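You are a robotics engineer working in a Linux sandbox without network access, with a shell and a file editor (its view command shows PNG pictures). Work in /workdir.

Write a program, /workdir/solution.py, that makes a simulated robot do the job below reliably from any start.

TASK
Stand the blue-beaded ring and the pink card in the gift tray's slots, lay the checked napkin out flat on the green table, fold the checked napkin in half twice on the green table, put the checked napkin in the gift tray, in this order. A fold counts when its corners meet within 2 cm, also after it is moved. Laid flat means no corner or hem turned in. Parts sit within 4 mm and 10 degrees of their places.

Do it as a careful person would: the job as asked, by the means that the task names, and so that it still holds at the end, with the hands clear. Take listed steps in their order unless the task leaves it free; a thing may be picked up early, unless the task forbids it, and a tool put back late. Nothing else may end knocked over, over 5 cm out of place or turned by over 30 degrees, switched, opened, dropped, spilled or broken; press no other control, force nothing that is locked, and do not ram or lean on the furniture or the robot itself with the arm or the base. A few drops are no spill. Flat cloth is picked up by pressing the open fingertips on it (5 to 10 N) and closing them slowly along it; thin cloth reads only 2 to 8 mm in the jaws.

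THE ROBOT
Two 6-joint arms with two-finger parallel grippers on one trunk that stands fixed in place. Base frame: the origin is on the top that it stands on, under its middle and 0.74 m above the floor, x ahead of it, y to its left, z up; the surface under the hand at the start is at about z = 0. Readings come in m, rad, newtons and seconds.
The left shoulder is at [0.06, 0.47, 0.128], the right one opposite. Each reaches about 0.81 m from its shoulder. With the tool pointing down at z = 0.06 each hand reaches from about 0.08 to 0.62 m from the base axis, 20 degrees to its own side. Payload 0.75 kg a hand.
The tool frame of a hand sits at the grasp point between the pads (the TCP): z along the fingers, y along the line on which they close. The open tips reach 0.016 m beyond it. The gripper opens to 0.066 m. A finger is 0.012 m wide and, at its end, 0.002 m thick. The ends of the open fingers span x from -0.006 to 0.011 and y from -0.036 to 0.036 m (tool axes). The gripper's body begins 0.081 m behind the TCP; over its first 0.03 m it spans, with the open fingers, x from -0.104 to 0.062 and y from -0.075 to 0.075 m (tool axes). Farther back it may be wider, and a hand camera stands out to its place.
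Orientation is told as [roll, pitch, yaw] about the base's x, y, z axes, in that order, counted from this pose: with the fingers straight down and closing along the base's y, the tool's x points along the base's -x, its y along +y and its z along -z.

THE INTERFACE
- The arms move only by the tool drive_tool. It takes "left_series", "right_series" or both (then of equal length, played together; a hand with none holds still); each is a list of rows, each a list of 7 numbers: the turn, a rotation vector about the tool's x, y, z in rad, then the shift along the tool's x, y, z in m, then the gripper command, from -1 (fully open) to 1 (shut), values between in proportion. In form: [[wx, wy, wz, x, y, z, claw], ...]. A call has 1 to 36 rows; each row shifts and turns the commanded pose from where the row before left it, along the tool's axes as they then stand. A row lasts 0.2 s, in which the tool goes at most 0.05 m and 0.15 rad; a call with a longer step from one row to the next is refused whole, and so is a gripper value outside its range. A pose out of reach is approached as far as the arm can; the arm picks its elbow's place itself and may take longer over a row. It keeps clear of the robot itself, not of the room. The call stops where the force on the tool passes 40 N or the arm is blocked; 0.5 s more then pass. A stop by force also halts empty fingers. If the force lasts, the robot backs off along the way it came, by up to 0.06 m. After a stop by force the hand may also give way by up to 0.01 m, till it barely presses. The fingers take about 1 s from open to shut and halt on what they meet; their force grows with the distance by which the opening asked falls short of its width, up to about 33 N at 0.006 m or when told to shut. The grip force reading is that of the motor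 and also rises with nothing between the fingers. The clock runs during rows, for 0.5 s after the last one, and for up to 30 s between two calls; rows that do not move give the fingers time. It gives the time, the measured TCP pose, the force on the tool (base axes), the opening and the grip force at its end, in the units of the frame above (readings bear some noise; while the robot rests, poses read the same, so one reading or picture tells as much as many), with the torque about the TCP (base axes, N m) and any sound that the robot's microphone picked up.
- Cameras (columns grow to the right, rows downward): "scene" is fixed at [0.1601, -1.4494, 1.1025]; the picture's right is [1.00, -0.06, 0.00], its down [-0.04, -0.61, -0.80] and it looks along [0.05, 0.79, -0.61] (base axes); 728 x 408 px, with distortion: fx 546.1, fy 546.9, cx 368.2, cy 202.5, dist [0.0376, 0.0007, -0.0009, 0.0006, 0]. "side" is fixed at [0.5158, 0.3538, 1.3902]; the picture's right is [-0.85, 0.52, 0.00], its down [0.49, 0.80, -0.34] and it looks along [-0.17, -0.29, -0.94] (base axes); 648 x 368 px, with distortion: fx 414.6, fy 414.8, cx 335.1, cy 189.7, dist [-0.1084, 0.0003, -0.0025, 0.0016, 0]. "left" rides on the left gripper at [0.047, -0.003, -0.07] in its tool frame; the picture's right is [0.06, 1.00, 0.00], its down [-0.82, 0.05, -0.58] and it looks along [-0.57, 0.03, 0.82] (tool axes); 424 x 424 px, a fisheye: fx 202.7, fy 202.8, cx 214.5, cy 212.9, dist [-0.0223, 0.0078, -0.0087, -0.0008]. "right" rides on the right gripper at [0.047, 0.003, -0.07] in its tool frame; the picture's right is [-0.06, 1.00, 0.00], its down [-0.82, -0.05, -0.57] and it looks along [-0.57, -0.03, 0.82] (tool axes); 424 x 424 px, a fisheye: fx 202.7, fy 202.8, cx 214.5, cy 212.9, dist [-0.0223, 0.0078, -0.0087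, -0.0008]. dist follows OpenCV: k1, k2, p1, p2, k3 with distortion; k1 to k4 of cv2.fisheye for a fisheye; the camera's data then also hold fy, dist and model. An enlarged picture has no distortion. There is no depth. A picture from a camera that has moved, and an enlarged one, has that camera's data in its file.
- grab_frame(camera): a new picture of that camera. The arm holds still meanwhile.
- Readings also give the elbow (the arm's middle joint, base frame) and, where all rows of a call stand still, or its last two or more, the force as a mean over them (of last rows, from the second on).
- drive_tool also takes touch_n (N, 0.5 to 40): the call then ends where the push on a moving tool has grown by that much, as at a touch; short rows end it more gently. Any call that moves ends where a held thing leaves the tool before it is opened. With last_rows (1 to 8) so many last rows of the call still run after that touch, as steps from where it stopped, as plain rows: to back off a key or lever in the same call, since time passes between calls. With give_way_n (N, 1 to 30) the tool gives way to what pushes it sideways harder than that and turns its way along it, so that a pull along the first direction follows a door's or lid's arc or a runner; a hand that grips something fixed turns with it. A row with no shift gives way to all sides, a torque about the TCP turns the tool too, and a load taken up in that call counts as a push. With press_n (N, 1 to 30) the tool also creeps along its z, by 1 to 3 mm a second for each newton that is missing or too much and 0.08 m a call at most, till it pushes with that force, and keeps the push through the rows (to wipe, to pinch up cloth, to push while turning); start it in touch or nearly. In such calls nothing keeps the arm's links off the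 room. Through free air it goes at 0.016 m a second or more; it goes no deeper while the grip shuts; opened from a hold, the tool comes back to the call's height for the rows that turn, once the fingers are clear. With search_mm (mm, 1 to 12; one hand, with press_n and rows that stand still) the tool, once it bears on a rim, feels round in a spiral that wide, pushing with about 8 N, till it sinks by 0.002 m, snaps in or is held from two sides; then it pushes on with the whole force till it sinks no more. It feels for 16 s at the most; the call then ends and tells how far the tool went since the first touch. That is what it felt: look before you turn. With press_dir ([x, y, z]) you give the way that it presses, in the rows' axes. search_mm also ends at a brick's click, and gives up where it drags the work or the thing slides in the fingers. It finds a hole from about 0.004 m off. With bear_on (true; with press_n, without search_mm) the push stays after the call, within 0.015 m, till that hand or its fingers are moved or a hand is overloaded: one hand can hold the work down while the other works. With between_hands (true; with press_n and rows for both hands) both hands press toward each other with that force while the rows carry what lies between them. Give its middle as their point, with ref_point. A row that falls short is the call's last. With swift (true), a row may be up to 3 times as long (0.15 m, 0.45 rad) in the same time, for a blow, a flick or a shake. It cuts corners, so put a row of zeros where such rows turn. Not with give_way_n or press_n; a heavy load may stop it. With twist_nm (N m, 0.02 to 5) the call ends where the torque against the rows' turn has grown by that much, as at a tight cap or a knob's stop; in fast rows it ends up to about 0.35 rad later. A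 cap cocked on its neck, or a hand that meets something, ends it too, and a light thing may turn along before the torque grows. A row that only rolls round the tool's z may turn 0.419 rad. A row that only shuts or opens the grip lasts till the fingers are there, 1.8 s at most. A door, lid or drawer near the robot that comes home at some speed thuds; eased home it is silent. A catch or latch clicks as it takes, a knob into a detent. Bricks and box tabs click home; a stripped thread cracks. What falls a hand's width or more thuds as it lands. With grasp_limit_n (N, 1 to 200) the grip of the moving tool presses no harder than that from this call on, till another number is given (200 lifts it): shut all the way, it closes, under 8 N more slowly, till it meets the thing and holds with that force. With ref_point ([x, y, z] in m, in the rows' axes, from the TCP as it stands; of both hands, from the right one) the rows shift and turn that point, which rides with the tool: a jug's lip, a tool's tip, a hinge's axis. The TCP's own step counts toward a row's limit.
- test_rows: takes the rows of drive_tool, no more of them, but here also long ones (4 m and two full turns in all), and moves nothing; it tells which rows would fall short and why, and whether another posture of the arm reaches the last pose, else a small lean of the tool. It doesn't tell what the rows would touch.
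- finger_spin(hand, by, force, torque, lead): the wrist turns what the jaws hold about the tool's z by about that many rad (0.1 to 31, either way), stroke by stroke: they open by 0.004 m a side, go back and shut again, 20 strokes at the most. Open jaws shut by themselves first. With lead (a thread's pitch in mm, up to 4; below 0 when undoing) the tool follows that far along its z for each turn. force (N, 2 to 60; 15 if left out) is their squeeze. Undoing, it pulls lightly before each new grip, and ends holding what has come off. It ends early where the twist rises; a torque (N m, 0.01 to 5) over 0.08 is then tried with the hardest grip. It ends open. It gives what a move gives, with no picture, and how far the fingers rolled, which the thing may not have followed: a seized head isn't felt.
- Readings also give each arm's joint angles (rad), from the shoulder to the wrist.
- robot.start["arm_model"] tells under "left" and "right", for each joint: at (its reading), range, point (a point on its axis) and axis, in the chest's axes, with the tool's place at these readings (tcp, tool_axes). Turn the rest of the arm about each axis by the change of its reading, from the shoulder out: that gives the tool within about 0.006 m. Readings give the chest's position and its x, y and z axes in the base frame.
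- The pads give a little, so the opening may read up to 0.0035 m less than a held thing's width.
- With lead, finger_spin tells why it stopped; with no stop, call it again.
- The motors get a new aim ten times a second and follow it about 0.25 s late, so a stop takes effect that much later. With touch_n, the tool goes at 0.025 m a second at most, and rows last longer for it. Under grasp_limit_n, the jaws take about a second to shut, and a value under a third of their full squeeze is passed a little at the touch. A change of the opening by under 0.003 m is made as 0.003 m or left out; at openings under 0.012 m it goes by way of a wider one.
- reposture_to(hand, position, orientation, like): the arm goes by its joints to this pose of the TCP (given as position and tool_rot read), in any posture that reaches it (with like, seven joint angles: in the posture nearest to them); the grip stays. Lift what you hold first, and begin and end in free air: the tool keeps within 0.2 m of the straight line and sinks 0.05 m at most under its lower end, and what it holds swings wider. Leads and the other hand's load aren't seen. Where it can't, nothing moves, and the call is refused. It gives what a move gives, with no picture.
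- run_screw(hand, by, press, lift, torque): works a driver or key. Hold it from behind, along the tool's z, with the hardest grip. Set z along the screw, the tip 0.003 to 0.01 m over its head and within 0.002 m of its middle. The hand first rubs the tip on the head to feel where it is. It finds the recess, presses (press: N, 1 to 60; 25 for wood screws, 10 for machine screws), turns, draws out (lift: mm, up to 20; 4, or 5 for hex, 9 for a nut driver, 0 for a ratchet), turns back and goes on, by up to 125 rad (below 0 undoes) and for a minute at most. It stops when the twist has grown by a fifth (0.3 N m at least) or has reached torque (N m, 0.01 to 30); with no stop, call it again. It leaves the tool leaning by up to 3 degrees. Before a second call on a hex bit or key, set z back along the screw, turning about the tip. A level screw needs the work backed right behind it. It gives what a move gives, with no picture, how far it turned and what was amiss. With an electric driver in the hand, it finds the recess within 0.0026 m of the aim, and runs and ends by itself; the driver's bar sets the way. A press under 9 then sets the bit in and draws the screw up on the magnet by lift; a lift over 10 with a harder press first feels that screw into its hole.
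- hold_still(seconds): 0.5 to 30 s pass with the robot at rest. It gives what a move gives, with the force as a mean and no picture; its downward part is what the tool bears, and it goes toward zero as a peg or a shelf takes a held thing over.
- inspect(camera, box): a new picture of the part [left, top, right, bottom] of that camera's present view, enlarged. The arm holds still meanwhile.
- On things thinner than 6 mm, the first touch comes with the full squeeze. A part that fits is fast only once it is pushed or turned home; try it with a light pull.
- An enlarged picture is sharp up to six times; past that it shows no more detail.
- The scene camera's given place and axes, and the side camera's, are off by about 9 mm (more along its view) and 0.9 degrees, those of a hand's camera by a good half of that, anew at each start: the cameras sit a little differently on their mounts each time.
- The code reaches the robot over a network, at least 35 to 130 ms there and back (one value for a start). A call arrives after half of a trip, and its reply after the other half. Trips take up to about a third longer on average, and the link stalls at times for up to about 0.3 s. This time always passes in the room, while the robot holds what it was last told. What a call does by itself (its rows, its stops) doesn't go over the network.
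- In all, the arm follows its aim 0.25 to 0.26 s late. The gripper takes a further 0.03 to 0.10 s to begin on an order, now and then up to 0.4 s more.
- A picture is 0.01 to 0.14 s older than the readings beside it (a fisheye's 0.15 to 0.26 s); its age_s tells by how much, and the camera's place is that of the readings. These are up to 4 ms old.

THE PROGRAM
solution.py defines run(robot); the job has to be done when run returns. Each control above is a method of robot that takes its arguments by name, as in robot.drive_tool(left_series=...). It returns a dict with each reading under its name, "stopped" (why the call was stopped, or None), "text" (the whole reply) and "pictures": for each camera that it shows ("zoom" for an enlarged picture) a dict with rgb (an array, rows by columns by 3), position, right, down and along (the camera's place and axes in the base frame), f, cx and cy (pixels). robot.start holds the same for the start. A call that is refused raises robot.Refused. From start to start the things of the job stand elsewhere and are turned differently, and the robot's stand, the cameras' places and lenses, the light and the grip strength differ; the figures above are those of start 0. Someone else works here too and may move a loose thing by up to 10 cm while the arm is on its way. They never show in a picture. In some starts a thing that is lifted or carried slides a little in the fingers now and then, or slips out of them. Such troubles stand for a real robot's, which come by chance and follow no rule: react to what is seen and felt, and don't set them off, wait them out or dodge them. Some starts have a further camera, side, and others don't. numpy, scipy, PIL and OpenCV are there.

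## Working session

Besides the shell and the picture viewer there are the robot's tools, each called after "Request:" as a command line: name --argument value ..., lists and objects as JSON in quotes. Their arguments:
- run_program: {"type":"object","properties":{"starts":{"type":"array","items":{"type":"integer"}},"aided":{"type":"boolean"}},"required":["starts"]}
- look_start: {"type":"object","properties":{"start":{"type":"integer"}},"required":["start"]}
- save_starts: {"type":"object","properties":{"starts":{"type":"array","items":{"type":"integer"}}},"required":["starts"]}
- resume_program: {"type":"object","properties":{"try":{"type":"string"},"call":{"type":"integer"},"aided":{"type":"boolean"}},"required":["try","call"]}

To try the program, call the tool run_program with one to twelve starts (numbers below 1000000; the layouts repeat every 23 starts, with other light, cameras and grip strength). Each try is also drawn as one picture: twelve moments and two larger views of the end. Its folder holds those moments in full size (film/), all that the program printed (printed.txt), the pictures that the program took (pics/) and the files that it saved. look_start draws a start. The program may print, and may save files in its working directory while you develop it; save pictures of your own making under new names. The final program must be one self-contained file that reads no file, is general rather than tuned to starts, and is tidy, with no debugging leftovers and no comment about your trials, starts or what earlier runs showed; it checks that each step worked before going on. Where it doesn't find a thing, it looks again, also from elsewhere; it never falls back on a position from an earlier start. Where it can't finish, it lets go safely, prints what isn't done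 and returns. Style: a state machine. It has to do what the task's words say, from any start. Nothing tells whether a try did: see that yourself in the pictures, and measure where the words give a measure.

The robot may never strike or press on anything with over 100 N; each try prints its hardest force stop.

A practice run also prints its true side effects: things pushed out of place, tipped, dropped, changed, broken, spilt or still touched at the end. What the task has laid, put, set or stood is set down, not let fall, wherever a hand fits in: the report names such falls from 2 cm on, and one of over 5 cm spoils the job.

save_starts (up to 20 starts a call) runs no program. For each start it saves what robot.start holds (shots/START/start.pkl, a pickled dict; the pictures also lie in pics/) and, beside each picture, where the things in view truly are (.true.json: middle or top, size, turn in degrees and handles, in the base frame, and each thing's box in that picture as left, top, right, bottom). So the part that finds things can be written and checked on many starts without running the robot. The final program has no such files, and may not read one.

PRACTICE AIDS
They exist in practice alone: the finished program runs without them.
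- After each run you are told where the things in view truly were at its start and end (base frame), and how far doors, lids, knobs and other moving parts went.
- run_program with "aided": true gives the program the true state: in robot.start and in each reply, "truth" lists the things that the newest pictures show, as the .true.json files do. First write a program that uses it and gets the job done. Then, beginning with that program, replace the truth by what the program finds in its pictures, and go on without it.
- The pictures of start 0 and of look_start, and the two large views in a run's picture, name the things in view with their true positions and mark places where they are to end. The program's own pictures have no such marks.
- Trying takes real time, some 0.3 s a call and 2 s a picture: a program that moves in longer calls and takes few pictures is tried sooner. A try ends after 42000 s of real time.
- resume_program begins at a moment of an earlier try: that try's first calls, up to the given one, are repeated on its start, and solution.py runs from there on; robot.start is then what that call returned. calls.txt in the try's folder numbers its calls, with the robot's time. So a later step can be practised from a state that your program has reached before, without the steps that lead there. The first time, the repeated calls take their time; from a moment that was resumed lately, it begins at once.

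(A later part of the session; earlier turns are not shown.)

```bash
cd /workdir; cat src/f_things.py src/h_parts.py
```

```text
from e_body import *

# ---------------------------------------------------------------------------- finding the rigid things

RING = Box(np.zeros(3), 0.0, (0.088, 0.058), 0.076)
BLOCK = Box(np.zeros(3), 0.0, (0.099, 0.037), 0.030)        # the wooden one that belongs to the ring
STAND = Box(np.zeros(3), 0.0, (0.099, 0.031), 0.026)
MEDALLION = np.array([0.0251, 0.0269, 0.0641])              # half axes and height of its white face
KNOB = np.array([0.035, 0.0, 0.0694])                        # middle of a gold ball, beside the medallion
KR = np.array([0.0066])
CARD_TOP = 0.068
CELL = 0.002                                                # of maps that show the table from above


def in_sight(picture, points):
    """Which points lie in a picture and are hidden neither by its hand's fingers nor by its body."""
    hand, camera = picture.arm.pose_at(picture.q), picture.view_from_tool().p
    rays = unit((points - hand.p) @ hand.R - camera)
    free = picture.shows(picture.view().project(points)) & (rays[..., 2] > 0.35)
    for mirror in (np.array([1, 1, 1]), np.array([1, -1, 1])):
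        front, outer, back, inner = ((np.array(p) + Y * picture.width / 2) * mirror - camera for p in (
            [0.005, 0.001, 0.001], [0.018, 0.02, -0.041], [-0.005, 0.0, 0.0], [-0.02, 0.003, -0.046]))
        sides = unit([np.cross(outer, front), np.cross(front, back), np.cross(back, inner)]) * mirror[1]
        free &= (rays @ sides.T).max(-1) > 0.025
    return free


def sight_weight(picture, points):
    """How well a picture shows each point of a level grid."""
    view = picture.view()
    free = in_sight(picture, points) & (sample(picture.light, view.project(points)) > 0.25)
    distance = norm(points - view.p)
    return np.minimum(ndimage.distance_transform_edt(free) / 10, 1) ** 2 * (view.p[2] / distance) ** 4 / distance ** 2


def grid(centre, size, level):
    cells = np.moveaxis(np.indices((*(np.array(size) / CELL).astype(int), 1)), 0, -1)[:, :, 0]
    return at_height(np.asarray(centre[:2]) - np.asarray(size) / 2, level) + CELL * cells


def is_wood(picture):
    return (picture.red > 0.22) & (picture.red < 0.5) & (picture.blue < 0.0) & (picture.blue > -0.42)


def is_card(picture):
    return (picture.red > 0.26) & (picture.blue > 0.03) & (picture.light > 0.2)


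def is_gold(picture):
    return (picture.red > 0.2) & (picture.blue < -0.5) & (picture.light > 0.2)


def is_blue(picture):
    return (picture.red < 0.1) & (picture.blue > 0.45) & (picture.light > 0.3)


class Search:
    """Looks for shapes of known colours in a square of the table, as several pictures show it from above."""

    YAWS = np.arange(0, np.pi, np.pi / 36)

    def __init__(self, pictures, room, centre, side):
        self.pictures, self.points = pictures, grid(centre, (side, side), 0.0)
        self.free = room.on_table(self.points) > 0.015

    def share(self, test, level):
        """For each cell at a level, the share of the views in which it passes a colour test."""
        points = self.points + level * Z
        weights = [sight_weight(picture, points) for picture in self.pictures]
        passed = [sample(test(picture) * 1.0, picture.view().project(points)) for picture in self.pictures]
        return (np.sum(np.multiply(weights, passed), 0) / (np.sum(weights, 0) + 0.1)).astype(np.float32)

    def mean(self, share, size, offset=0.0):
        """For each yaw and cell, the mean of a share in a rectangle so far along the yaw."""
        local = grid((0, 0), (61.01 * CELL,) * 2, 0.0) + [CELL / 2, CELL / 2, 0]
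        kernels = [(np.abs((local @ rot(yaw * Z))[..., :2] - [offset, 0]) <= np.array(size) / 2).all(-1) for yaw in self.YAWS]
        return np.array([cv2.filter2D(share, -1, kernel / kernel.sum()) for kernel in kernels])

    def best(self, score, shape, least):
        k, i, j = np.unravel_index(np.argmax(score * self.free), score.shape)
        print('   best', shape.size[1], score[k, i, j].round(2))
        return shape._replace(centre=self.points[i, j], yaw=self.YAWS[k]) if score[k, i, j] > least else None

    def ring(self):
        gold, blue = self.share(is_gold, KNOB[2]), self.share(is_blue, MEDALLION[2])
        knobs = np.minimum(*(self.mean(gold, (0.009, 0.009), sign * KNOB[0]) for sign in (1, -1)))
        return self.best(np.minimum(knobs, 1.5 * self.mean(blue, (0.026, 0.04))), RING, 0.35)

    def wooden(self, shape, test=is_wood):
        wood = self.share(test, shape.top - 0.004)
        return 2 * self.mean(wood, shape.size) - 1.2 * self.mean(wood, np.add(shape.size, 0.016))

    def stand(self):
        """The stand with the card in it."""
        card = self.mean(self.share(is_card, CARD_TOP - 0.015), (0.07, 0.004))
        wood = self.wooden(STAND, lambda picture: is_wood(picture) | is_card(picture))
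        return self.best(np.minimum(wood, 3 * card) + 0.3 * card, STAND, 0.7)

    def empty(self, shape, others):
        """A wooden block that is none of the others."""
        score = self.wooden(shape)
        for other in others:
            score[:, box_distance(other, self.points) < 0.018] = 0
        return self.best(score, shape, 0.5)


def frame_of(box):
    return Pose(box.centre, rot(box.yaw * Z))


def placed(outline, frame):
    return Outline(frame.p + outline.points @ frame.R.T, outline.along @ frame.R.T, outline.outward @ frame.R.T)


def round_outline(centre, first, second, count, arc=2 * np.pi):
    """An arc of an ellipse with these half axes, with its middle at the first."""
    angle = (np.arange(count)[:, None] + 0.5) / count * arc - arc / 2
    outward = np.cos(angle) * first + np.sin(angle) * second
    return Outline(centre + outward, unit(np.cos(angle) * second - np.sin(angle) * first), unit(outward))


def ring_edges(picture, camera):
    """Outlines in the ring's own frame, each with an image that rises across it and tests of both sides."""
    gold = is_gold(picture)
    face = round_outline(MEDALLION[2] * Z, MEDALLION[0] * X, MEDALLION[1] * Y, 60)
    edges = [(face, np.clip(-picture.blue, -0.15, 0.3), (np.abs(picture.blue - 0.1) < 0.2) & (picture.red > 0.08), None)]
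    for knob in (KNOB, KNOB * [-1, 1, 1]):
        across = unit(np.cross(knob - camera, Z))
        ball = round_outline(knob, KR[0] * unit(np.cross(across, knob - camera)), KR[0] * across, 20, np.pi)
        edges.append((ball, np.maximum(picture.blue, -0.8), gold, ~gold))
    return edges


def box_edges(box, image, inside, outside, feet):
    """Like ring_edges, the silhouette of a box; without feet, only its upper edges."""
    def edges(picture, camera):
        corners, outlines = rectangle((0, 0), 0.0, box.size, box.top), []
        for k in range(4):
            outward = heading((k - 1) * np.pi / 2)
            drop = box.top * Z * ((camera - corners[k]) @ outward > 0.002)
            if feet or not drop.any():
                line = straight_outline(corners[k] - drop, corners[(k + 1) % 4] - drop, outward, 24 - 6 * (k % 2), 0.04)
                outlines.append(Outline(*(part[np.abs(line.points[:, 1]) > 0.006] for part in line)))
        return [(joined(outlines), image(picture), inside(picture), outside(picture))]
    return edges


def wood_edges(box):
    return box_edges(box, lambda picture: -picture.red, is_wood, lambda picture: picture.red < 0.1, True)


def refine(picture, frame, edges_of, spread=(0.01, 0.01, 0.002, 1e-4, 1e-4, 0.1)):
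    """Fit a thing's frame to its edges in a picture, given the spread of its shift and turn.

    Returns the frame and the share of the edges that agree with it."""
    view, spread = picture.view(), np.array(spread)
    pixel = norm(frame.p - view.p) / view.focal[0]

    def moved(x):
        return compose(frame, Pose(x[:3], rot(x[3:])))

    def misses(x):
        p, R = moved(x)
        return edge_misses(view, p + points @ R.T, edges) * pixel

    x = np.zeros(6)
    for reach in (0.009, 0.006, 0.003, 0.0015):
        parts, count = [], 0
        for outline, image, inside, outside in edges_of(picture, compose(inverse(moved(x)), Pose(view.p, view.R)).p):
            found = find_edges(view, placed(outline, moved(x)), image, round(reach / pixel))
            clear = (found.step > 0.08) & picture.shows(found.pixels)
            for test, sign in ((inside, -1), (outside, 1)):
                if test is not None:
                    clear &= sample(test * 1.0, found.pixels + sign * 5 * found.normals) > 0.5
            parts.append([part[clear] for part in (outline.points, *found)])
            count += len(clear)
        points, *edges = map(np.concatenate, zip(*parts))
        edges = Edges(*edges)
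        x = least_squares(lambda x: np.r_[tempered(misses(x), reach / 5) / 0.0004, x / spread], x, x_scale=spread).x
    refine.last = edges, misses(x)
    return moved(x), (np.abs(misses(x)) < 0.0007).sum() / count


SLOTTED = {"ring": Box(np.array([0.1223, 0.06, 0.0]), np.pi / 2, (0.099, 0.037), 0.0305),      # in the tray's frame
           "card": Box(np.array([0.1223, -0.06, 0.0]), np.pi / 2, (0.099, 0.031), 0.0305)}


def slot_edges(name):
    def tint(picture):
        red, green, blue = np.moveaxis(picture.rgb, -1, 0)
        return 3 * (blue - red) if name == "ring" else red - 1.2 * green

    return box_edges(SLOTTED[name], lambda picture: -tint(picture), is_navy if name == "ring" else is_pink,
                     lambda picture: picture.light > 0, False)


def slot_frame(tray, name):
    return compose(Pose(at_height(tray, 0), rot(tray[2] * Z)), frame_of(SLOTTED[name]))
from g_cloth import *

# ---------------------------------------------------------------------------- handling the rigid things

# A thing's shape and edges, its height with all on it, and for a grasp the fingertips' height,
# the opening beforehand and the width that is held.
Item = namedtuple("Item", "box shape edges top height opening width")
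ITEMS = {"ring": Item("ring", RING, ring_edges, RING.top, 0.051, OPEN, 0.058),
         "card": Item("stand", STAND, wood_edges(STAND), CARD_TOP, 0.042, 0.02, 0.001),
         "full stand": Item("stand", STAND, wood_edges(STAND), CARD_TOP, 0.009, 0.046, 0.031),
         "stand": Item("stand", STAND, wood_edges(STAND), STAND.top, 0.009, 0.046, 0.031),
         "block": Item("block", BLOCK, wood_edges(BLOCK), BLOCK.top, 0.01, 0.052, 0.037)}


def look_at(body, arm, target, toward, distance=0.17):
    """A picture of the table round a point, with the fingers leaning about toward a bearing."""
    poses, costs = [], []
    for lean, way, turn in itertools.product((0.1, 0.4, 0.7), np.arange(0, 6, np.pi / 4), (0, 1.2, -1.2)):
        R = attitude(bearing(target - arm.shoulder) + turn, lean, way)
        poses.append(Pose(at_height(target, 0.04) - R @ [arm.mount.p[0], 0, distance], R))
        costs.append(3 * norm(lean * heading(way) - 0.35 * heading(toward)))
    for choice in body.ranked(arm, poses, costs)[:4]:
        try:
            body.travel(body.alone(arm, choice.q), widths={arm: OPEN})
            return [body.look(arm)]
        except Stopped:
            raise
        except Trouble:
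            continue
    return []


def spot(room, name, pictures, centre, side):
    search = Search(pictures, room, centre, side)
    if name == "ring":
        return search.ring()
    if name in ("card", "full stand"):
        return search.stand()
    item = ITEMS[name]
    return search.empty(item.shape, [box for key, box in room.boxes.items() if key in {"stand", "block"} - {item.box}])


def note_place(room, name, frame):
    item = ITEMS[name]
    room.boxes[item.box] = Box(at_height(frame.p, 0), bearing(frame.R[:, 0]), item.shape.size, item.top)


def find(body, name, pictures, near):
    """Find a thing in these pictures, or else by looking round a point in widening circles."""
    places = [near + radius * heading(angle) for radius, angles in ((0, (0, 0)), (0.12, (0, 2, 4)), (0.3, range(6)))
              for angle in angles]
    places = [p for p in places if body.room.on_table(p) > 0.03]
    pictures = list(pictures)
    for k, place in enumerate(places):
        box = spot(body.room, name, pictures, near, 0.4 if k < 4 else 0.8) if len(pictures) > 1 else None
        if box:
            return note_place(body.room, name, frame_of(box))
        arm = min(body.arms, key=lambda arm: norm(place - arm.shoulder))
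        pictures += look_at(body, arm, place, bearing(place - arm.shoulder) + 1.5 * (-1) ** k)
    raise Trouble(f"the {name} is nowhere to be seen")


def measure(body, arm, name, frame, **options):
    """A thing's frame as a close look shows it, or None if it isn't about there."""
    item = ITEMS[name]
    picture = body.zoom(arm, frame.p + frame.R[:, 2] * (item.shape.top - 0.01), 0.065)
    frame, agreeing = refine(picture, frame, item.edges, **options)
    LOG('fit', picture, name, frame, agreeing)
    return frame if agreeing > 0.45 else None


def load_of(name, held):
    """Balls round a thing in the hand."""
    item = ITEMS[name]
    half, width = item.shape.size[0] / 2 - 0.012, 0.016 if name != "ring" else 0.012
    balls = [[x, 0, z, width] for x in np.linspace(-half, half, 4) for z in np.arange(width, item.top, 0.024)]
    balls = np.array(balls + ([[0, 0, 0.064, 0.03]] if name == "ring" else []))
    return np.c_[held.p + balls[:, :3] @ held.R.T, balls[:, 3]]


def grasp_choices(body, arm, name, frame):
    """Poses to grasp a thing at, from which the hand can also rise clear of it."""
    item, width = ITEMS[name], arm.width
    arm.width = item.opening
    yaw, skip = bearing(frame.R[:, 0]), [item.box, "napkin"]
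    leans = np.arange(-0.6, 0.61, 0.075) if arm is body.left else [0.0]
    poses = [Pose(at_height(frame.p, item.height), attitude(yaw + turn, lean)) for turn in (0, np.pi) for lean in leans]
    poses = [choice.pose for choice in body.ranked(arm, poses, skip=skip)]
    rise = item.top + 0.03 - item.height
    choices = body.ranked(arm, [shifted(pose, rise * Z) for pose in poses], [4 * pose.R[2, 2] for pose in poses], skip)
    arm.width = width
    return [Choice(cost, shifted(pose, -rise * Z), q) for cost, pose, q in choices]


def take(body, arm, name):
    """Grasp a thing where it stands; returns its frame in the hand."""
    item, room = ITEMS[name], body.room
    skip = [item.box, "napkin"]
    for _ in range(4):
        frame = frame_of(room.boxes[item.box])
        choices = grasp_choices(body, arm, name, frame)
        if not choices:
            raise Trouble(f"the {name} is out of the {arm.name} hand's reach")
        grasp = compose(inverse(frame), choices[0].pose)
        body.travel(body.alone(arm, choices[0].q), widths={arm: item.opening})
        hover = arm.aim
        seen = measure(body, arm, name, frame)
        if seen:
            note_place(room, name, seen)
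            pose = compose(seen, grasp)
            body.follow({arm: [Pose(at_height(pose.p, hover.p[2] - 0.015), pose.R), pose]}, step=0.012, rest=1, skip=skip)
            seen = measure(body, arm, name, seen)
        if seen:
            body.settle({arm: compose(seen, grasp)}, 0.0007, skip=skip)
            body.grip({arm: max(item.width - 0.012, 0.0)})
            LOG('gripped', arm)
            if -0.004 < arm.gap - item.width < 0.002:
                return compose(inverse(arm.pose), seen)
            body.grip({arm: item.opening})
        body.move({arm: hover}, step=0.015, skip=skip)
        find(body, name, [], frame.p)
    raise Trouble(f"the {name} could not be grasped")


def plan_carry(body, arm, ends, skip):
    """Joint angles that carry the load to one of these poses, as low as the way allows."""
    start = arm.aim
    for rise, aside, end in itertools.product((0.015, 0.045, 0.09, 0.12), (0, 0.08, -0.08), ends):
        z = max(start.p[2] + rise, end.p[2])
        first, last = Pose(at_height(start.p, z), start.R), Pose(at_height(end.p, z), end.R)
        middle = shifted(blend(first, last, 0.5), aside * np.cross(Z, unit(last.p - first.p)))
        try:
            up = body.plan({arm: [first]}, {arm: arm.goal}, 0.012, skip)[arm]
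            over = body.plan({arm: [middle, last]}, {arm: up[-1]}, 0.025)[arm]
            if min(body.clearance({arm: q}) for q in over) > 0.004:
                return up + over + body.plan({arm: [end]}, {arm: over[-1]}, 0.012, skip)[arm]
        except Trouble:
            continue
    raise Trouble("no free way to carry it")


def carry(body, arm, name, held, frames):
    """Carry a grasped thing till it has one of these frames."""
    item = ITEMS[name]
    if name != "card":
        del body.room.boxes[item.box]
    arm.load = load_of(name, held)
    ends = [choice.pose for choice in body.ranked(arm, [compose(frame, inverse(held)) for frame in frames], skip=["napkin"])]
    body.run({arm: plan_carry(body, arm, ends[:6], ["napkin"] + ["stand"] * (name == "card"))}, rest=1)


def let_go(body, arm, name, skip):
    item = ITEMS[name]
    body.grip({arm: item.opening}, pace=0.004)
    arm.load, arm.push = Arm.load, np.zeros(3)
    body.move({arm: shifted(arm.aim, (item.top + 0.025 - item.height) * Z)}, step=0.012, skip=skip)


def put_down(body, arm, name, held):
    frame = compose(arm.aim, held)
    body.move({arm: shifted(arm.aim, (0.002 - frame.p[2]) * Z)}, step=0.005, free=False, skip=["napkin"])
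    body.bear_down([arm], 3)
    frame = compose(arm.pose, held)
    LOG('down', arm, frame)
    let_go(body, arm, name, ["napkin"])
    note_place(body.room, name, frame)


def hand_over_places(room, name):
    """Frames on free table between the hands, the best place first."""
    places = [np.array([x, y, 0.0]) for x in (0.26, 0.21, 0.31, 0.36) for y in (-0.01, -0.06)]
    place = max(places, key=lambda p: min(room.distance(p, [ITEMS[name].box]), 0.12) - 0.1 * norm(p - places[0]))
    return [Pose(place + 0.012 * Z, rot(yaw * Z)) for yaw in np.arange(0, 6.2, np.pi / 8)]


def bring(body, arm, name, frames):
    held = take(body, arm, name)
    carry(body, arm, name, held, frames)
    put_down(body, arm, name, held)


def slot_in(body, arm, name, held, tray):
    foot = 0.008 if name == "card" else 0.0
    slot = slot_frame(tray, name)
    top = SLOTTED[name].top
    frames = [compose(slot, Pose((top + 0.014 - foot) * Z, rot(turn * Z))) for turn in (0, np.pi)]
    carry(body, arm, name, held, frames)
    turn = rot(Z * np.pi * ((arm.aim.R @ held.R)[:, 0] @ slot.R[:, 0] < 0))
    picture = body.zoom(arm, slot.p + 0.05 * Z, 0.075)
    seen, agreeing = refine(picture, slot, slot_edges(name), (0.005, 0.005, 0.001, 1e-4, 1e-4, 0.02))
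    LOG('fit', picture, 'slot', compose(inverse(slot), seen), agreeing)
    if name == "ring":
        f, agreeing = refine(picture, compose(arm.pose, held), ring_edges, (0.005, 0.005, 0.005, 0.03, 0.03, 0.05))
        LOG('fit', picture, 'in hand', compose(inverse(compose(arm.pose, held)), f), agreeing)

    def pose(depth, along=0.0):
        return compose(compose(slot, Pose(np.array([along, 0, top - depth - foot]), turn)), inverse(held))

    def state(tag):
        LOG('slot', arm, tag, compose(inverse(compose(slot, Pose((top - foot) * Z, turn))), compose(arm.pose, held)))
        return top - foot - compose(arm.pose, held).p[2]

    skip = ["tray"]
    body.settle({arm: pose(-0.004)}, 0.0005, skip=skip)
    state('hover')
    body.move({arm: pose(0.009)}, step=0.003, rest=1, free=False, skip=skip)
    for along in (0.0015, -0.0015, 0.003, -0.003):
        if state('try') > 0.007:
            break
        body.move({arm: pose(0.009, along)}, step=0.0006, rest=1, free=False, skip=skip)
    if state('in') > 0.007:
        body.move({arm: pose(0.014)}, step=0.003, free=False, skip=skip)
        body.bear_down([arm], 3)
        state('home')
    let_go(body, arm, name, skip)
    body.room.boxes[name + " in tray"] = Box(slot.p, bearing(slot.R[:, 0]), ITEMS[name].shape.size, 0.085)
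```

```bash
cd /workdir; cat src/f_map.py src/g_cloth.py
```

```text
from f_things import *

# ---------------------------------------------------------------------------- the napkin, seen from above

SIDE = 0.34                 # of the napkin
BITE = 0.044                # the jaws' opening for a pinch

Corner = namedtuple("Corner", "index p outward angle true")
Grip = namedtuple("Grip", "p across")       # where to pinch, and the bearing along which the jaws close
Hem = namedtuple("Hem", "merit grips")


def checks(image, mask):
    """For each cell a number whose angle is four times that of the checks, and whose size is up to one."""
    def blur(values, width, order=0):
        return ndimage.gaussian_filter(values.astype(np.float32), width, order)

    image = (image - blur(image * mask, 5) / np.maximum(blur(mask, 5), 1e-3)) * mask
    saddle = blur(image, 2, (0, 2)) - blur(image, 2, (2, 0)) + 2j * blur(image, 2, (1, 1))
    return mask * saddle ** 2 / np.maximum(blur(np.abs(saddle) ** 2, 4), 1e-4)


def fit_line(points):
    """A point on the line through these points, and its direction from the first toward the last."""
    direction = np.linalg.svd(points - points.mean(0), full_matrices=False)[2][0]
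    return points.mean(0), direction * np.sign(direction @ (points[-1] - points[0]))


def crossing(first, second):
    (a, u), (b, v) = first, second
    return a + u * np.cross(b - a, v)[2] / np.cross(u, v)[2]


class TopView:
    """The napkin as several pictures show it, laid onto a grid at the height of a level."""

    CELL = 0.002

    def __init__(self, pictures, room, level=0.002, centre=(0.37, 0.05), size=(0.8, 1.2), skip=()):
        self.origin = at_height(np.asarray(centre[:2]) - np.asarray(size) / 2, level)
        points = self.points(np.moveaxis(np.indices((np.array(size) / self.CELL).astype(int))[::-1], 0, -1))
        total, cloth, weave = (np.zeros(points.shape[:2], kind) for kind in (float, float, complex))
        self.rgb = np.zeros(points.shape)
        for picture in pictures:
            view = picture.view()
            pixels = view.project(points)
            blue, red = sample(picture.blue, pixels), sample(picture.red, pixels)
            free = in_sight(picture, points) & (sample(picture.light, pixels) > 0.25)
            weight = np.minimum(ndimage.distance_transform_edt(free) / 10, 1) ** 2
            weight *= (view.p[2] / norm(points - view.p)) ** 4 / norm(points - view.p) ** 2
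            share = np.clip((red + 0.5 * blue) / 0.195, 0, 1) * (blue > red)
            total += weight
            cloth += weight * share
            weave += weight * checks(blue - red, ndimage.binary_erosion(free & (share > 0.5)))
            self.rgb += weight[..., None] * np.stack([sample(picture.rgb[..., k], pixels) for k in range(3)], -1)
        seen = total > 0.02
        total = np.maximum(total, 1e-9)
        self.rgb /= total[..., None]
        self.share, self.weave = cloth / total, weave / total
        self.bare = ndimage.binary_dilation(seen & (self.share < 0.5), iterations=3) * 1.0
        cloth = ndimage.binary_opening(seen & (room.distance(points, skip) > 0) & (self.share >= 0.5))
        found = blobs(ndimage.binary_fill_holes(cloth), 500)
        if not found:
            raise Trouble("the napkin is not in view")
        self.mask = max(found, key=lambda blob: np.abs(self.weave[blob]).sum())
        self.depth = (ndimage.distance_transform_edt(self.mask) - 0.5) * self.CELL
        self.cloth = self.points(pixels_of(self.mask))
        self.area, self.middle = len(self.cloth) * self.CELL ** 2, self.cloth.mean(0)
        self.outline = self.trace()

    def points(self, cells):
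        return self.origin + self.CELL * np.concatenate([cells[..., ::-1], 0 * cells[..., :1]], -1)

    def cells(self, points):
        return (np.asarray(points) - self.origin)[..., 1::-1] / self.CELL

    def trace(self):
        """Points round the napkin, a cell apart and counter-clockwise."""
        fine = cv2.resize(ndimage.gaussian_filter(self.mask.astype(np.float32), 0.7), None, fx=3, fy=3) > 0.5
        contour = max(cv2.findContours(fine.astype(np.uint8), cv2.RETR_EXTERNAL, cv2.CHAIN_APPROX_NONE)[0], key=len)
        points = ndimage.gaussian_filter1d(self.points((contour[:, 0] - 1) / 3), 2, axis=0, mode="wrap")
        along = np.r_[0, np.cumsum(norm(np.diff(points, axis=0)))]
        return np.array([np.interp(np.arange(0, along[-1], self.CELL), along, c) for c in points.T]).T

    def at(self, index):
        return self.outline[np.asarray(index) % len(self.outline)]

    def grain(self, point, radius=0.018):
        """Bearing of the checks round a point, up to quarter turns, and how plain it is."""
        weave = self.weave[self.mask][norm(self.cloth - point) < radius]
        return -np.angle(weave.sum()) / 4, abs(weave.sum()) / max(np.abs(weave).sum(), 1e-9)

    def corners(self, span=13):
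        """The outline's convex corners; true ones are square, with both sides along the checks."""
        index = np.arange(len(self.outline))
        back, on = (unit(self.at(index + k * span) - self.at(index + k * 2)) for k in (-1, 1))
        turn = np.arctan2(np.cross(-back, on)[:, 2], (-back * on).sum(1))
        corners = []
        for i in np.flatnonzero((turn > 0.5) & (turn == ndimage.maximum_filter1d(turn, span, mode="wrap"))):
            sides = [fit_line(self.at(i + k * np.arange(3, span + 1))) for k in (-1, 1)]
            p, inward = crossing(*sides), unit(sides[0][1] + sides[1][1])
            p = p if norm(p - self.at(i)) < 0.008 else self.at(i)
            angle = np.arccos(np.clip(sides[0][1] @ sides[1][1], -1, 1))
            grain, plain = self.grain(p + 0.025 * inward)
            askew = abs(wrap(bearing(inward) + np.pi / 4 - grain, np.pi / 2))
            square = np.exp(-((angle - 1.52) / 0.35) ** 2 - (askew / 0.3) ** 2) * min(1, 0.4 + plain)
            pointed = 0.6 * np.clip((1.3 - angle) / 0.3, 0, 1)
            if sample(self.bare, self.cells(self.at(i + np.arange(-span, span + 1)))).min() > 0.5:
                corners.append(Corner(i, p, -inward, angle, max(square, pointed)))
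        return corners

    def has_room(self, grip):
        """Whether both open fingertips would stand on the cloth."""
        tips = [grip.p + a * BITE / 2 * heading(grip.across) + b * 0.006 * heading(grip.across + np.pi / 2)
                for a in (1, -1) for b in (1, -1)]
        return sample(self.depth, self.cells(tips)).min() > 0.003

    def grip_across(self, indices):
        """The first grip across the outline, at one of these places, that has room."""
        for i in indices:
            inward = np.cross(Z, fit_line(self.at(i + np.arange(-4, 13) * np.sign(indices[-1] - indices[0])))[1])
            inward *= np.sign(indices[-1] - indices[0])
            grip = Grip(self.at(i) + (BITE / 2 + 0.008) * inward, bearing(inward))
            if self.has_room(grip):
                return grip
        return None

    def straight_run(self, corner, sense, corners):
        """The places of the outline from a corner on, for as long as it runs about straight."""
        run = corner.index + sense * np.arange(int(1.06 * SIDE / self.CELL))
        for end in range(20, len(run)):
            points = self.at(run[:end]) - corner.p
            if np.abs(np.cross(unit(points[-1]), points)[:, 2]).max() > 0.008 + 0.04 * norm(points[-1]):
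                break
        last = [(k, other) for other in corners for k in range(max(20, end - 20), min(end + 5, len(run)))
                if (run[k] - other.index) % len(self.outline) == 0]
        return (run[:last[0][0] + 1], last[0][1].true) if last else (run[:end - 8], 0.0)

    def hems(self):
        """Straight stretches of the outline to spread the napkin by, the likeliest whole hems first."""
        corners, hems = self.corners(), []
        for corner, sense in itertools.product(corners, (1, -1)):
            run, true = self.straight_run(corner, sense, corners)
            grips = [self.grip_across(ends[4:len(run) // 2]) for ends in (run, run[::-1])]
            if None in grips or norm(grips[0].p - grips[1].p) < 0.1:
                continue
            a, b = self.at(run[[0, -1]])
            inward = sense * np.cross(Z, unit(b - a))
            grains = [self.grain(p + 0.014 * inward, 0.015)[0] for p in self.at(run[6:-6:8])]
            along = np.mean(np.abs(wrap(np.array(grains) - bearing(b - a), np.pi / 2)) < 0.3)
            short = sum(max(abs((grip.p - end) @ unit(b - a)) - 0.016, 0) for grip, end in zip(grips, (a, b)))
            hems.append(Hem(norm(b - a) / SIDE * (0.4 + along) + 0.5 * (corner.true + true) - 6 * short, grips))
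        return sorted(hems, key=lambda hem: -hem.merit)

    def quad(self):
        """The four corners of straight sides fitted to the outline, and how far it strays from them."""
        corners = np.c_[cv2.boxPoints(cv2.minAreaRect(self.outline[:, :2].astype(np.float32))), [self.origin[2]] * 4]
        for _ in range(3):
            along = unit(np.roll(corners, -1, 0) - corners)
            off = np.abs(np.cross(along, self.outline[:, None] - corners)[..., 2])
            inner = norm(self.outline[:, None] - corners).min(1) > 0.012
            points = [self.outline[inner & (off.argmin(1) == k)] for k in range(4)]
            if min(map(len, points)) < 10:
                return corners, 1.0
            sides = [fit_line(side) for side in points]
            corners = np.array([crossing(sides[k - 1], sides[k]) for k in range(4)])
        return corners, max(off.min(1).max(), 0.7 * norm(self.outline[:, None] - corners).min(0).max())
from f_map import *

# ---------------------------------------------------------------------------- handling the napkin

HOVER = 0.08
TOUCH = 0.005               # height of fingertips that just touch the cloth
BENCH = np.array([0.39, 0.0, 0.0])      # where both hands work with ease
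HOOK = [lambda *a: None]
LOG = lambda *a: HOOK[0](*a)


def overview(body, centre):
    """Look at the table round a point with both hands."""
    postures = {}
    for arm in body.arms:
        poses, costs = [], []
        for out, aside, z in itertools.product((0, 0.05, 0.1, 0.17, 0.25, 0.35), (0.14, 0.2), (0.3, 0.34)):
            near = at_height(centre, z) + arm.side * aside * Y
            tip = near + out * unit(at_height(arm.shoulder - near, 0))
            aim = at_height(centre, 0) + arm.side * 0.05 * Y - tip
            poses.append(Pose(tip, attitude(bearing(tip - arm.shoulder), np.arctan2(norm(aim[:2]), z), bearing(aim))))
            costs.append(2 * norm(aim[:2]))
        postures[arm] = body.ranked(arm, poses, costs)[0].q
    body.travel(postures, widths=dict.fromkeys(body.arms, OPEN))
    return [body.look(arm) for arm in body.arms]


def level_choices(body, arm, tip, yaws, costs):
    """Poses at a point that have both fingertips level, easiest first."""
    out = tip - arm.shoulder
    ways = [(Pose(tip, attitude(yaw, lean)), cost) for yaw, cost in zip(yaws, costs)
            for lean in np.arange(-0.75, 0.76, 0.15) if lean * np.cos(yaw - bearing(out)) > -0.2 or norm(out[:2]) < 0.45]
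    return body.ranked(arm, *zip(*ways))


def pinch_choices(body, arm, grip, askew=(0, 0.25, -0.25)):
    turns = np.tile(askew, 2)
    return level_choices(body, arm, at_height(grip.p, TOUCH),
                         grip.across + np.repeat([0.5, -0.5], len(askew)) * np.pi + turns, 1.5 * np.abs(turns))


def compatible(body, choices):
    """Pairs of a choice for each hand that keep the arms apart, easiest first."""
    balls = {arm: [arm.balls(choice.q) for choice in choices[arm]] for arm in body.arms}
    pairs = []
    for (a, u), (b, v) in itertools.product(*(zip(choices[arm], balls[arm]) for arm in body.arms)):
        gap = gap_between(u, v) - 0.012
        if gap > 0:
            pairs.append((a.cost + b.cost + np.exp(-gap / 0.02), dict(zip(body.arms, (a, b)))))
    return sorted(pairs, key=lambda pair: pair[0])


def hovering(arm, pose, height=HOVER):
    above = shifted(pose, height * Z)
    return above if arm.solve(above) is not None else arm.upright(above.p, yaw_of(pose.R))


def holding(arms):
    return all(arm.gap > 0.0007 for arm in arms)


def pinch(body, poses, bite=BITE, force=4):
    """Pinch the cloth up at these poses; tells whether every hand has got it."""
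    postures = {arm: arm.solve(hovering(arm, poses[arm])) if arm in poses else arm.parked for arm in body.arms}
    body.travel(postures, widths=dict.fromkeys(poses, bite))
    body.move({arm: shifted(pose, 0.01 * Z) for arm, pose in poses.items()}, step=0.025, rest=1)
    body.move(poses, step=0.008, rest=1, free=False)
    body.bear_down(list(poses), force)
    print(' press', [((a.pose.p - P.p) * 1e3).round(1).tolist() for a, P in poses.items()], [a.force[2].round() for a in poses])
    LOG('press', poses)
    body.grip(dict.fromkeys(poses, 0.0), pace=0.006)
    gaps = [a.gap for a in poses]
    LOG('shut', poses)
    for arm in poses:
        arm.push = np.zeros(3)
    try:
        body.move({arm: shifted(arm.aim, 0.018 * Z) for arm in poses}, step=0.004, free=False)
    except Stopped:
        print(' LOST')
    print(' shut', gaps, [a.gap for a in poses])
    return holding(poses)


def open_along(body, arms, way, further, width):
    """Open the jaws with the rear fingers staying put, then stroke on along a way."""
    count = int(width / 0.008)
    paths = {arm: [shifted(arm.aim, way * width / 2 * (i + 1) / count) for i in range(count)] for arm in arms}
    tracks = {arm: [(q, width * (i + 1) / count) for i, q in enumerate(plan)]
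              for arm, plan in body.plan(paths, {arm: arm.goal for arm in arms}).items()}
    body.play(tracks, free=False)
    LOG('open', arms)
    if further:
        body.move({arm: shifted(arm.aim, way * further) for arm in arms}, step=0.008, free=False)


def withdraw(body, arms):
    for arm in arms:
        arm.push = np.zeros(3)
    body.follow({arm: [shifted(arm.aim, 0.02 * Z), hovering(arm, arm.aim)] for arm in arms}, step=0.025)


def carried(ways, least=0.0, spacing=0.08):
    """Upright poses along equally long lists of points and yaws, one list for each arm."""
    paths = {arm: [] for arm in ways}
    for k in range(len(next(iter(ways.values()))) - 1):
        count = int(max(norm(way[k + 1][0] - way[k][0]) for way in ways.values()) / spacing) + 1
        for arm, way in ways.items():
            (a, u), (b, v) = way[k:k + 2]
            paths[arm] += [arm.upright(a + (b - a) * t, u + (v - u) * t, least) for t in np.arange(1, count + 1) / count]
    return paths


def trail_lines(body, arm):
    """Where the far corner of a trailed napkin may come to lie, and the way it is trailed; best first."""
    x, y, angle = np.array(list(itertools.product(np.arange(0.2, 0.56, 0.03), np.arange(-0.12, 0.13, 0.03),
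                                                  np.arange(0, 2 * np.pi, 0.15)))).T
    tails, alongs = np.c_[x, y, 0 * x], np.c_[np.cos(angle), np.sin(angle), 0 * x]
    covered = (tails[:, None] + np.array([0, 0.13, 0.13, 0.28, 0.28, 0.45])[:, None] * alongs[:, None]
               + np.array([0, 0.11, -0.11, 0.07, -0.07, 0])[:, None] * np.cross(Z, alongs)[:, None])
    cost = (20 * np.maximum(0.035 - body.room.distance(covered).min(1), 0)
            + 8 * np.maximum(norm((covered[:, -1] - arm.shoulder)[:, :2]) - 0.58, 0)
            + 8 * np.maximum(norm((tails - arm.shoulder)[:, :2]) - 0.55, 0)
            + 8 * np.maximum(0.15 - covered[..., 0].min(1), 0) + 4 * norm(tails + 0.08 * alongs - [0.31, 0, 0]))
    return [(tails[i], alongs[i]) for i in np.argsort(cost)[:3]]


def plan_trail(body, top):
    """A pinch, and a path that lifts the napkin by it and trails it out across the table."""
    for corner in sorted(top.corners(), key=lambda corner: -norm(corner.p - top.middle) - 0.1 * corner.true):
        grips = (Grip(corner.p - bite * corner.outward, bearing(corner.outward) + turn)
                 for bite in np.arange(0.03, 0.09, 0.004) for turn in (np.pi / 2, 0))
        grip = next(filter(top.has_room, grips), None)
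        for arm in sorted(body.arms, key=lambda arm: norm(corner.p - arm.shoulder) - 0.2 * arm.side) if grip else ():
            for choice, (tail, along) in itertools.product(pinch_choices(body, arm, grip)[:6], trail_lines(body, arm)):
                yaw = yaw_of(choice.pose.R)
                last = yaw + wrap(bearing(along) - bearing(corner.outward))
                over = at_height((grip.p + top.middle) / 2, 0.2)
                way = [(at_height(grip.p, 0.03), yaw), (over, yaw), (at_height(top.middle, 0.47), (3 * yaw + last) / 4),
                       (at_height(tail - 0.03 * along, 0.49), last), (at_height(tail + 0.03 * along, 0.4), last),
                       (at_height(tail + 0.4 * along, 0.03), last), (at_height(tail + 0.43 * along, TOUCH), last)]
                path = carried({arm: way})
                try:
                    body.plan(path, {arm: choice.q}, 0.08, skip=["arms"])
                    return {arm: choice.pose}, path
                except Trouble as t:
                    print(' no trail', t)
    raise Trouble("no corner of the napkin is within reach")


class Lay:
    """Lifts the napkin by two points and lays it down behind the hands.

    The hands come down on either side of the point edge, with the cloth trailing toward back."""

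    def __init__(self, body, choices, middle, turn, edge, back, hang, run, roll=0.0):
        self.body, self.edge, self.back, self.roll = body, edge, back, roll
        self.poses = {arm: choice.pose for arm, choice in choices.items()}
        left, right = (self.poses[arm].p for arm in body.arms)
        self.span, angle, start = norm(left - right), bearing(left - right), (left + right) / 2
        self.yaws = {arm: yaw_of(pose.R) - angle for arm, pose in self.poses.items()}
        self.square = angle + turn
        aloft = at_height(edge + 0.4 * run * back, hang + 0.06)
        self.up = [(start + 0.02 * Z, angle), (at_height((start + middle) / 2, 0.5 * hang), angle),
                   (at_height((middle + aloft) / 2, hang), angle + turn / 2), (aloft, self.square)]
        self.down = self.up[-1:] + [(at_height(edge + behind * back, z), self.square) for behind, z in (
            (run, hang + 0.06), (run - 0.04, hang - 0.02), (0.85 * hang, 0.75 * hang), (0.07, 0.06))]
        plans = body.plan(self.abreast(self.up, self.span), {arm: choice.q for arm, choice in choices.items()}, 0.08)
        self.descent(self.span, {arm: plan[-1] for arm, plan in plans.items()}, 0.08)

    def abreast(self, stops, span):
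        """Paths of both hands, a span apart, through a list of their middle and the bearing from right to left."""
        return carried({arm: [(middle + arm.side * span / 2 * heading(angle), self.yaws[arm] + angle)
                              for middle, angle in stops] for arm in self.body.arms}, 0.45 if span < 0.24 else 0.0)

    def descent(self, span, starts, step):
        """Joint angles that lay the cloth down, and end with the leading fingertips on the table."""
        body = self.body
        ends = {arm: level_choices(body, arm, at_height(self.edge, TOUCH + 0.001) + arm.side * span / 2 * heading(self.square),
                                   [self.yaws[arm] + self.square], [0.0]) for arm in body.arms}
        for _, choices in compatible(body, ends)[:4]:
            paths = self.abreast(self.down, span)
            for arm, choice in choices.items():
                end = Pose(choice.pose.p, rot(self.roll * np.cross(self.back, Z)) @ choice.pose.R)
                paths[arm] += [shifted(end, 0.022 * Z + 0.015 * self.back), shifted(end, 0.01 * Z - 0.004 * self.back), end]
            try:
                return body.plan(paths, starts, step)
            except Trouble as t:
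                print(' no descent', t)
        raise Trouble("the hands can't lay the napkin down there")

    def apart(self):
        return norm(self.body.left.pose.p - self.body.right.pose.p)

    def draw_taut(self):
        """Part the hands till the cloth holds them back; returns how far apart they then are."""
        for span in np.arange(self.span + 0.014, 1.3 * SIDE, 0.014):
            self.body.follow(self.abreast(self.up[-1:] * 2, span), step=0.004, free=False)
            print('  taut', round(span, 3), round(self.apart(), 4), [a.force[1].round() for a in self.body.arms], [a.gap for a in self.body.arms])
            if span - self.apart() > 0.008:
                return self.apart()
        raise Trouble("the napkin is not held by both hands")

    def run(self, stretch):
        self.body.follow(self.abreast(self.up, self.span), step=0.033, rest=1)
        span = self.draw_taut() if stretch else self.span + 0.002
        LOG('taut', [])
        self.body.run(self.descent(span, {arm: arm.goal for arm in self.body.arms}, 0.028), rest=1, free=False)
        LOG('laid', [])
        return span


def first_lay(options):
    """The cheapest of several lays, given by cost and arguments, that the arms can carry out."""
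    for _, arguments in sorted(options, key=lambda option: option[0])[:10]:
        try:
            return Lay(*arguments)
        except Trouble as t:
            print(' no lay', t)
    return None


def plan_spread(body, grips, middle, place):
    options = []
    for ends in (grips, grips[::-1]):
        turn = wrap(np.pi / 2 - bearing(ends[0].p - ends[1].p))
        back = np.sign(np.cross(heading(ends[0].across), ends[0].p - ends[1].p)[2]) * X
        edge = place - (SIDE / 2 - 0.075) * back
        run = abs(np.clip(edge[0] + 0.46 * back[0], 0.16, 0.65) - edge[0])
        if abs(turn) < 2.0:
            pairs = compatible(body, {arm: pinch_choices(body, arm, grip)[:14] for arm, grip in zip(body.arms, ends)})
            options += [(cost + 0.3 * abs(turn), (body, choices, middle, turn, edge, back, 0.33, run, 0.14))
                        for cost, choices in pairs]
    return first_lay(options)


def spread(body, lay):
    span = lay.run(stretch=True)
    body.bear_down(body.arms, 4)
    open_along(body, body.arms, -lay.back, 0.02, BITE)
    withdraw(body, body.arms)
    return span


def plan_fold(body, grips, middle, edge, back):
    options = []
    for ends in (grips, grips[::-1]):
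        turn = wrap(bearing(back) + np.pi / 2 - bearing(ends[0].p - ends[1].p), np.pi)
        pairs = compatible(body, {arm: pinch_choices(body, arm, grip, [0])[:14] for arm, grip in zip(body.arms, ends)})
        options += [(cost, (body, choices, middle, turn, edge, back, 0.15, 0.22)) for cost, choices in pairs]
    return first_lay(options)


def fold(body, lay):
    lay.run(stretch=False)
    body.settle({arm: shifted(arm.aim, 0.003 * Z) for arm in body.arms}, 0.0015, 1)
    open_along(body, body.arms, -lay.back, 0.03, 0.03)
    withdraw(body, body.arms)


def fold_grips(corners, along, inset=0.013):
    """Grips at the middles of those two sides of the napkin that run about along a direction."""
    k = np.argmax(np.abs(unit(np.roll(corners, -1, 0) - corners)[:2] @ along))
    a, b, c, d = np.roll(corners, -k, 0)
    first, second = (a + b) / 2, (c + d) / 2
    inward = unit(second - first)
    return [Grip(first + inset * inward, bearing(b - a)), Grip(second - inset * inward, bearing(c - d))]
```

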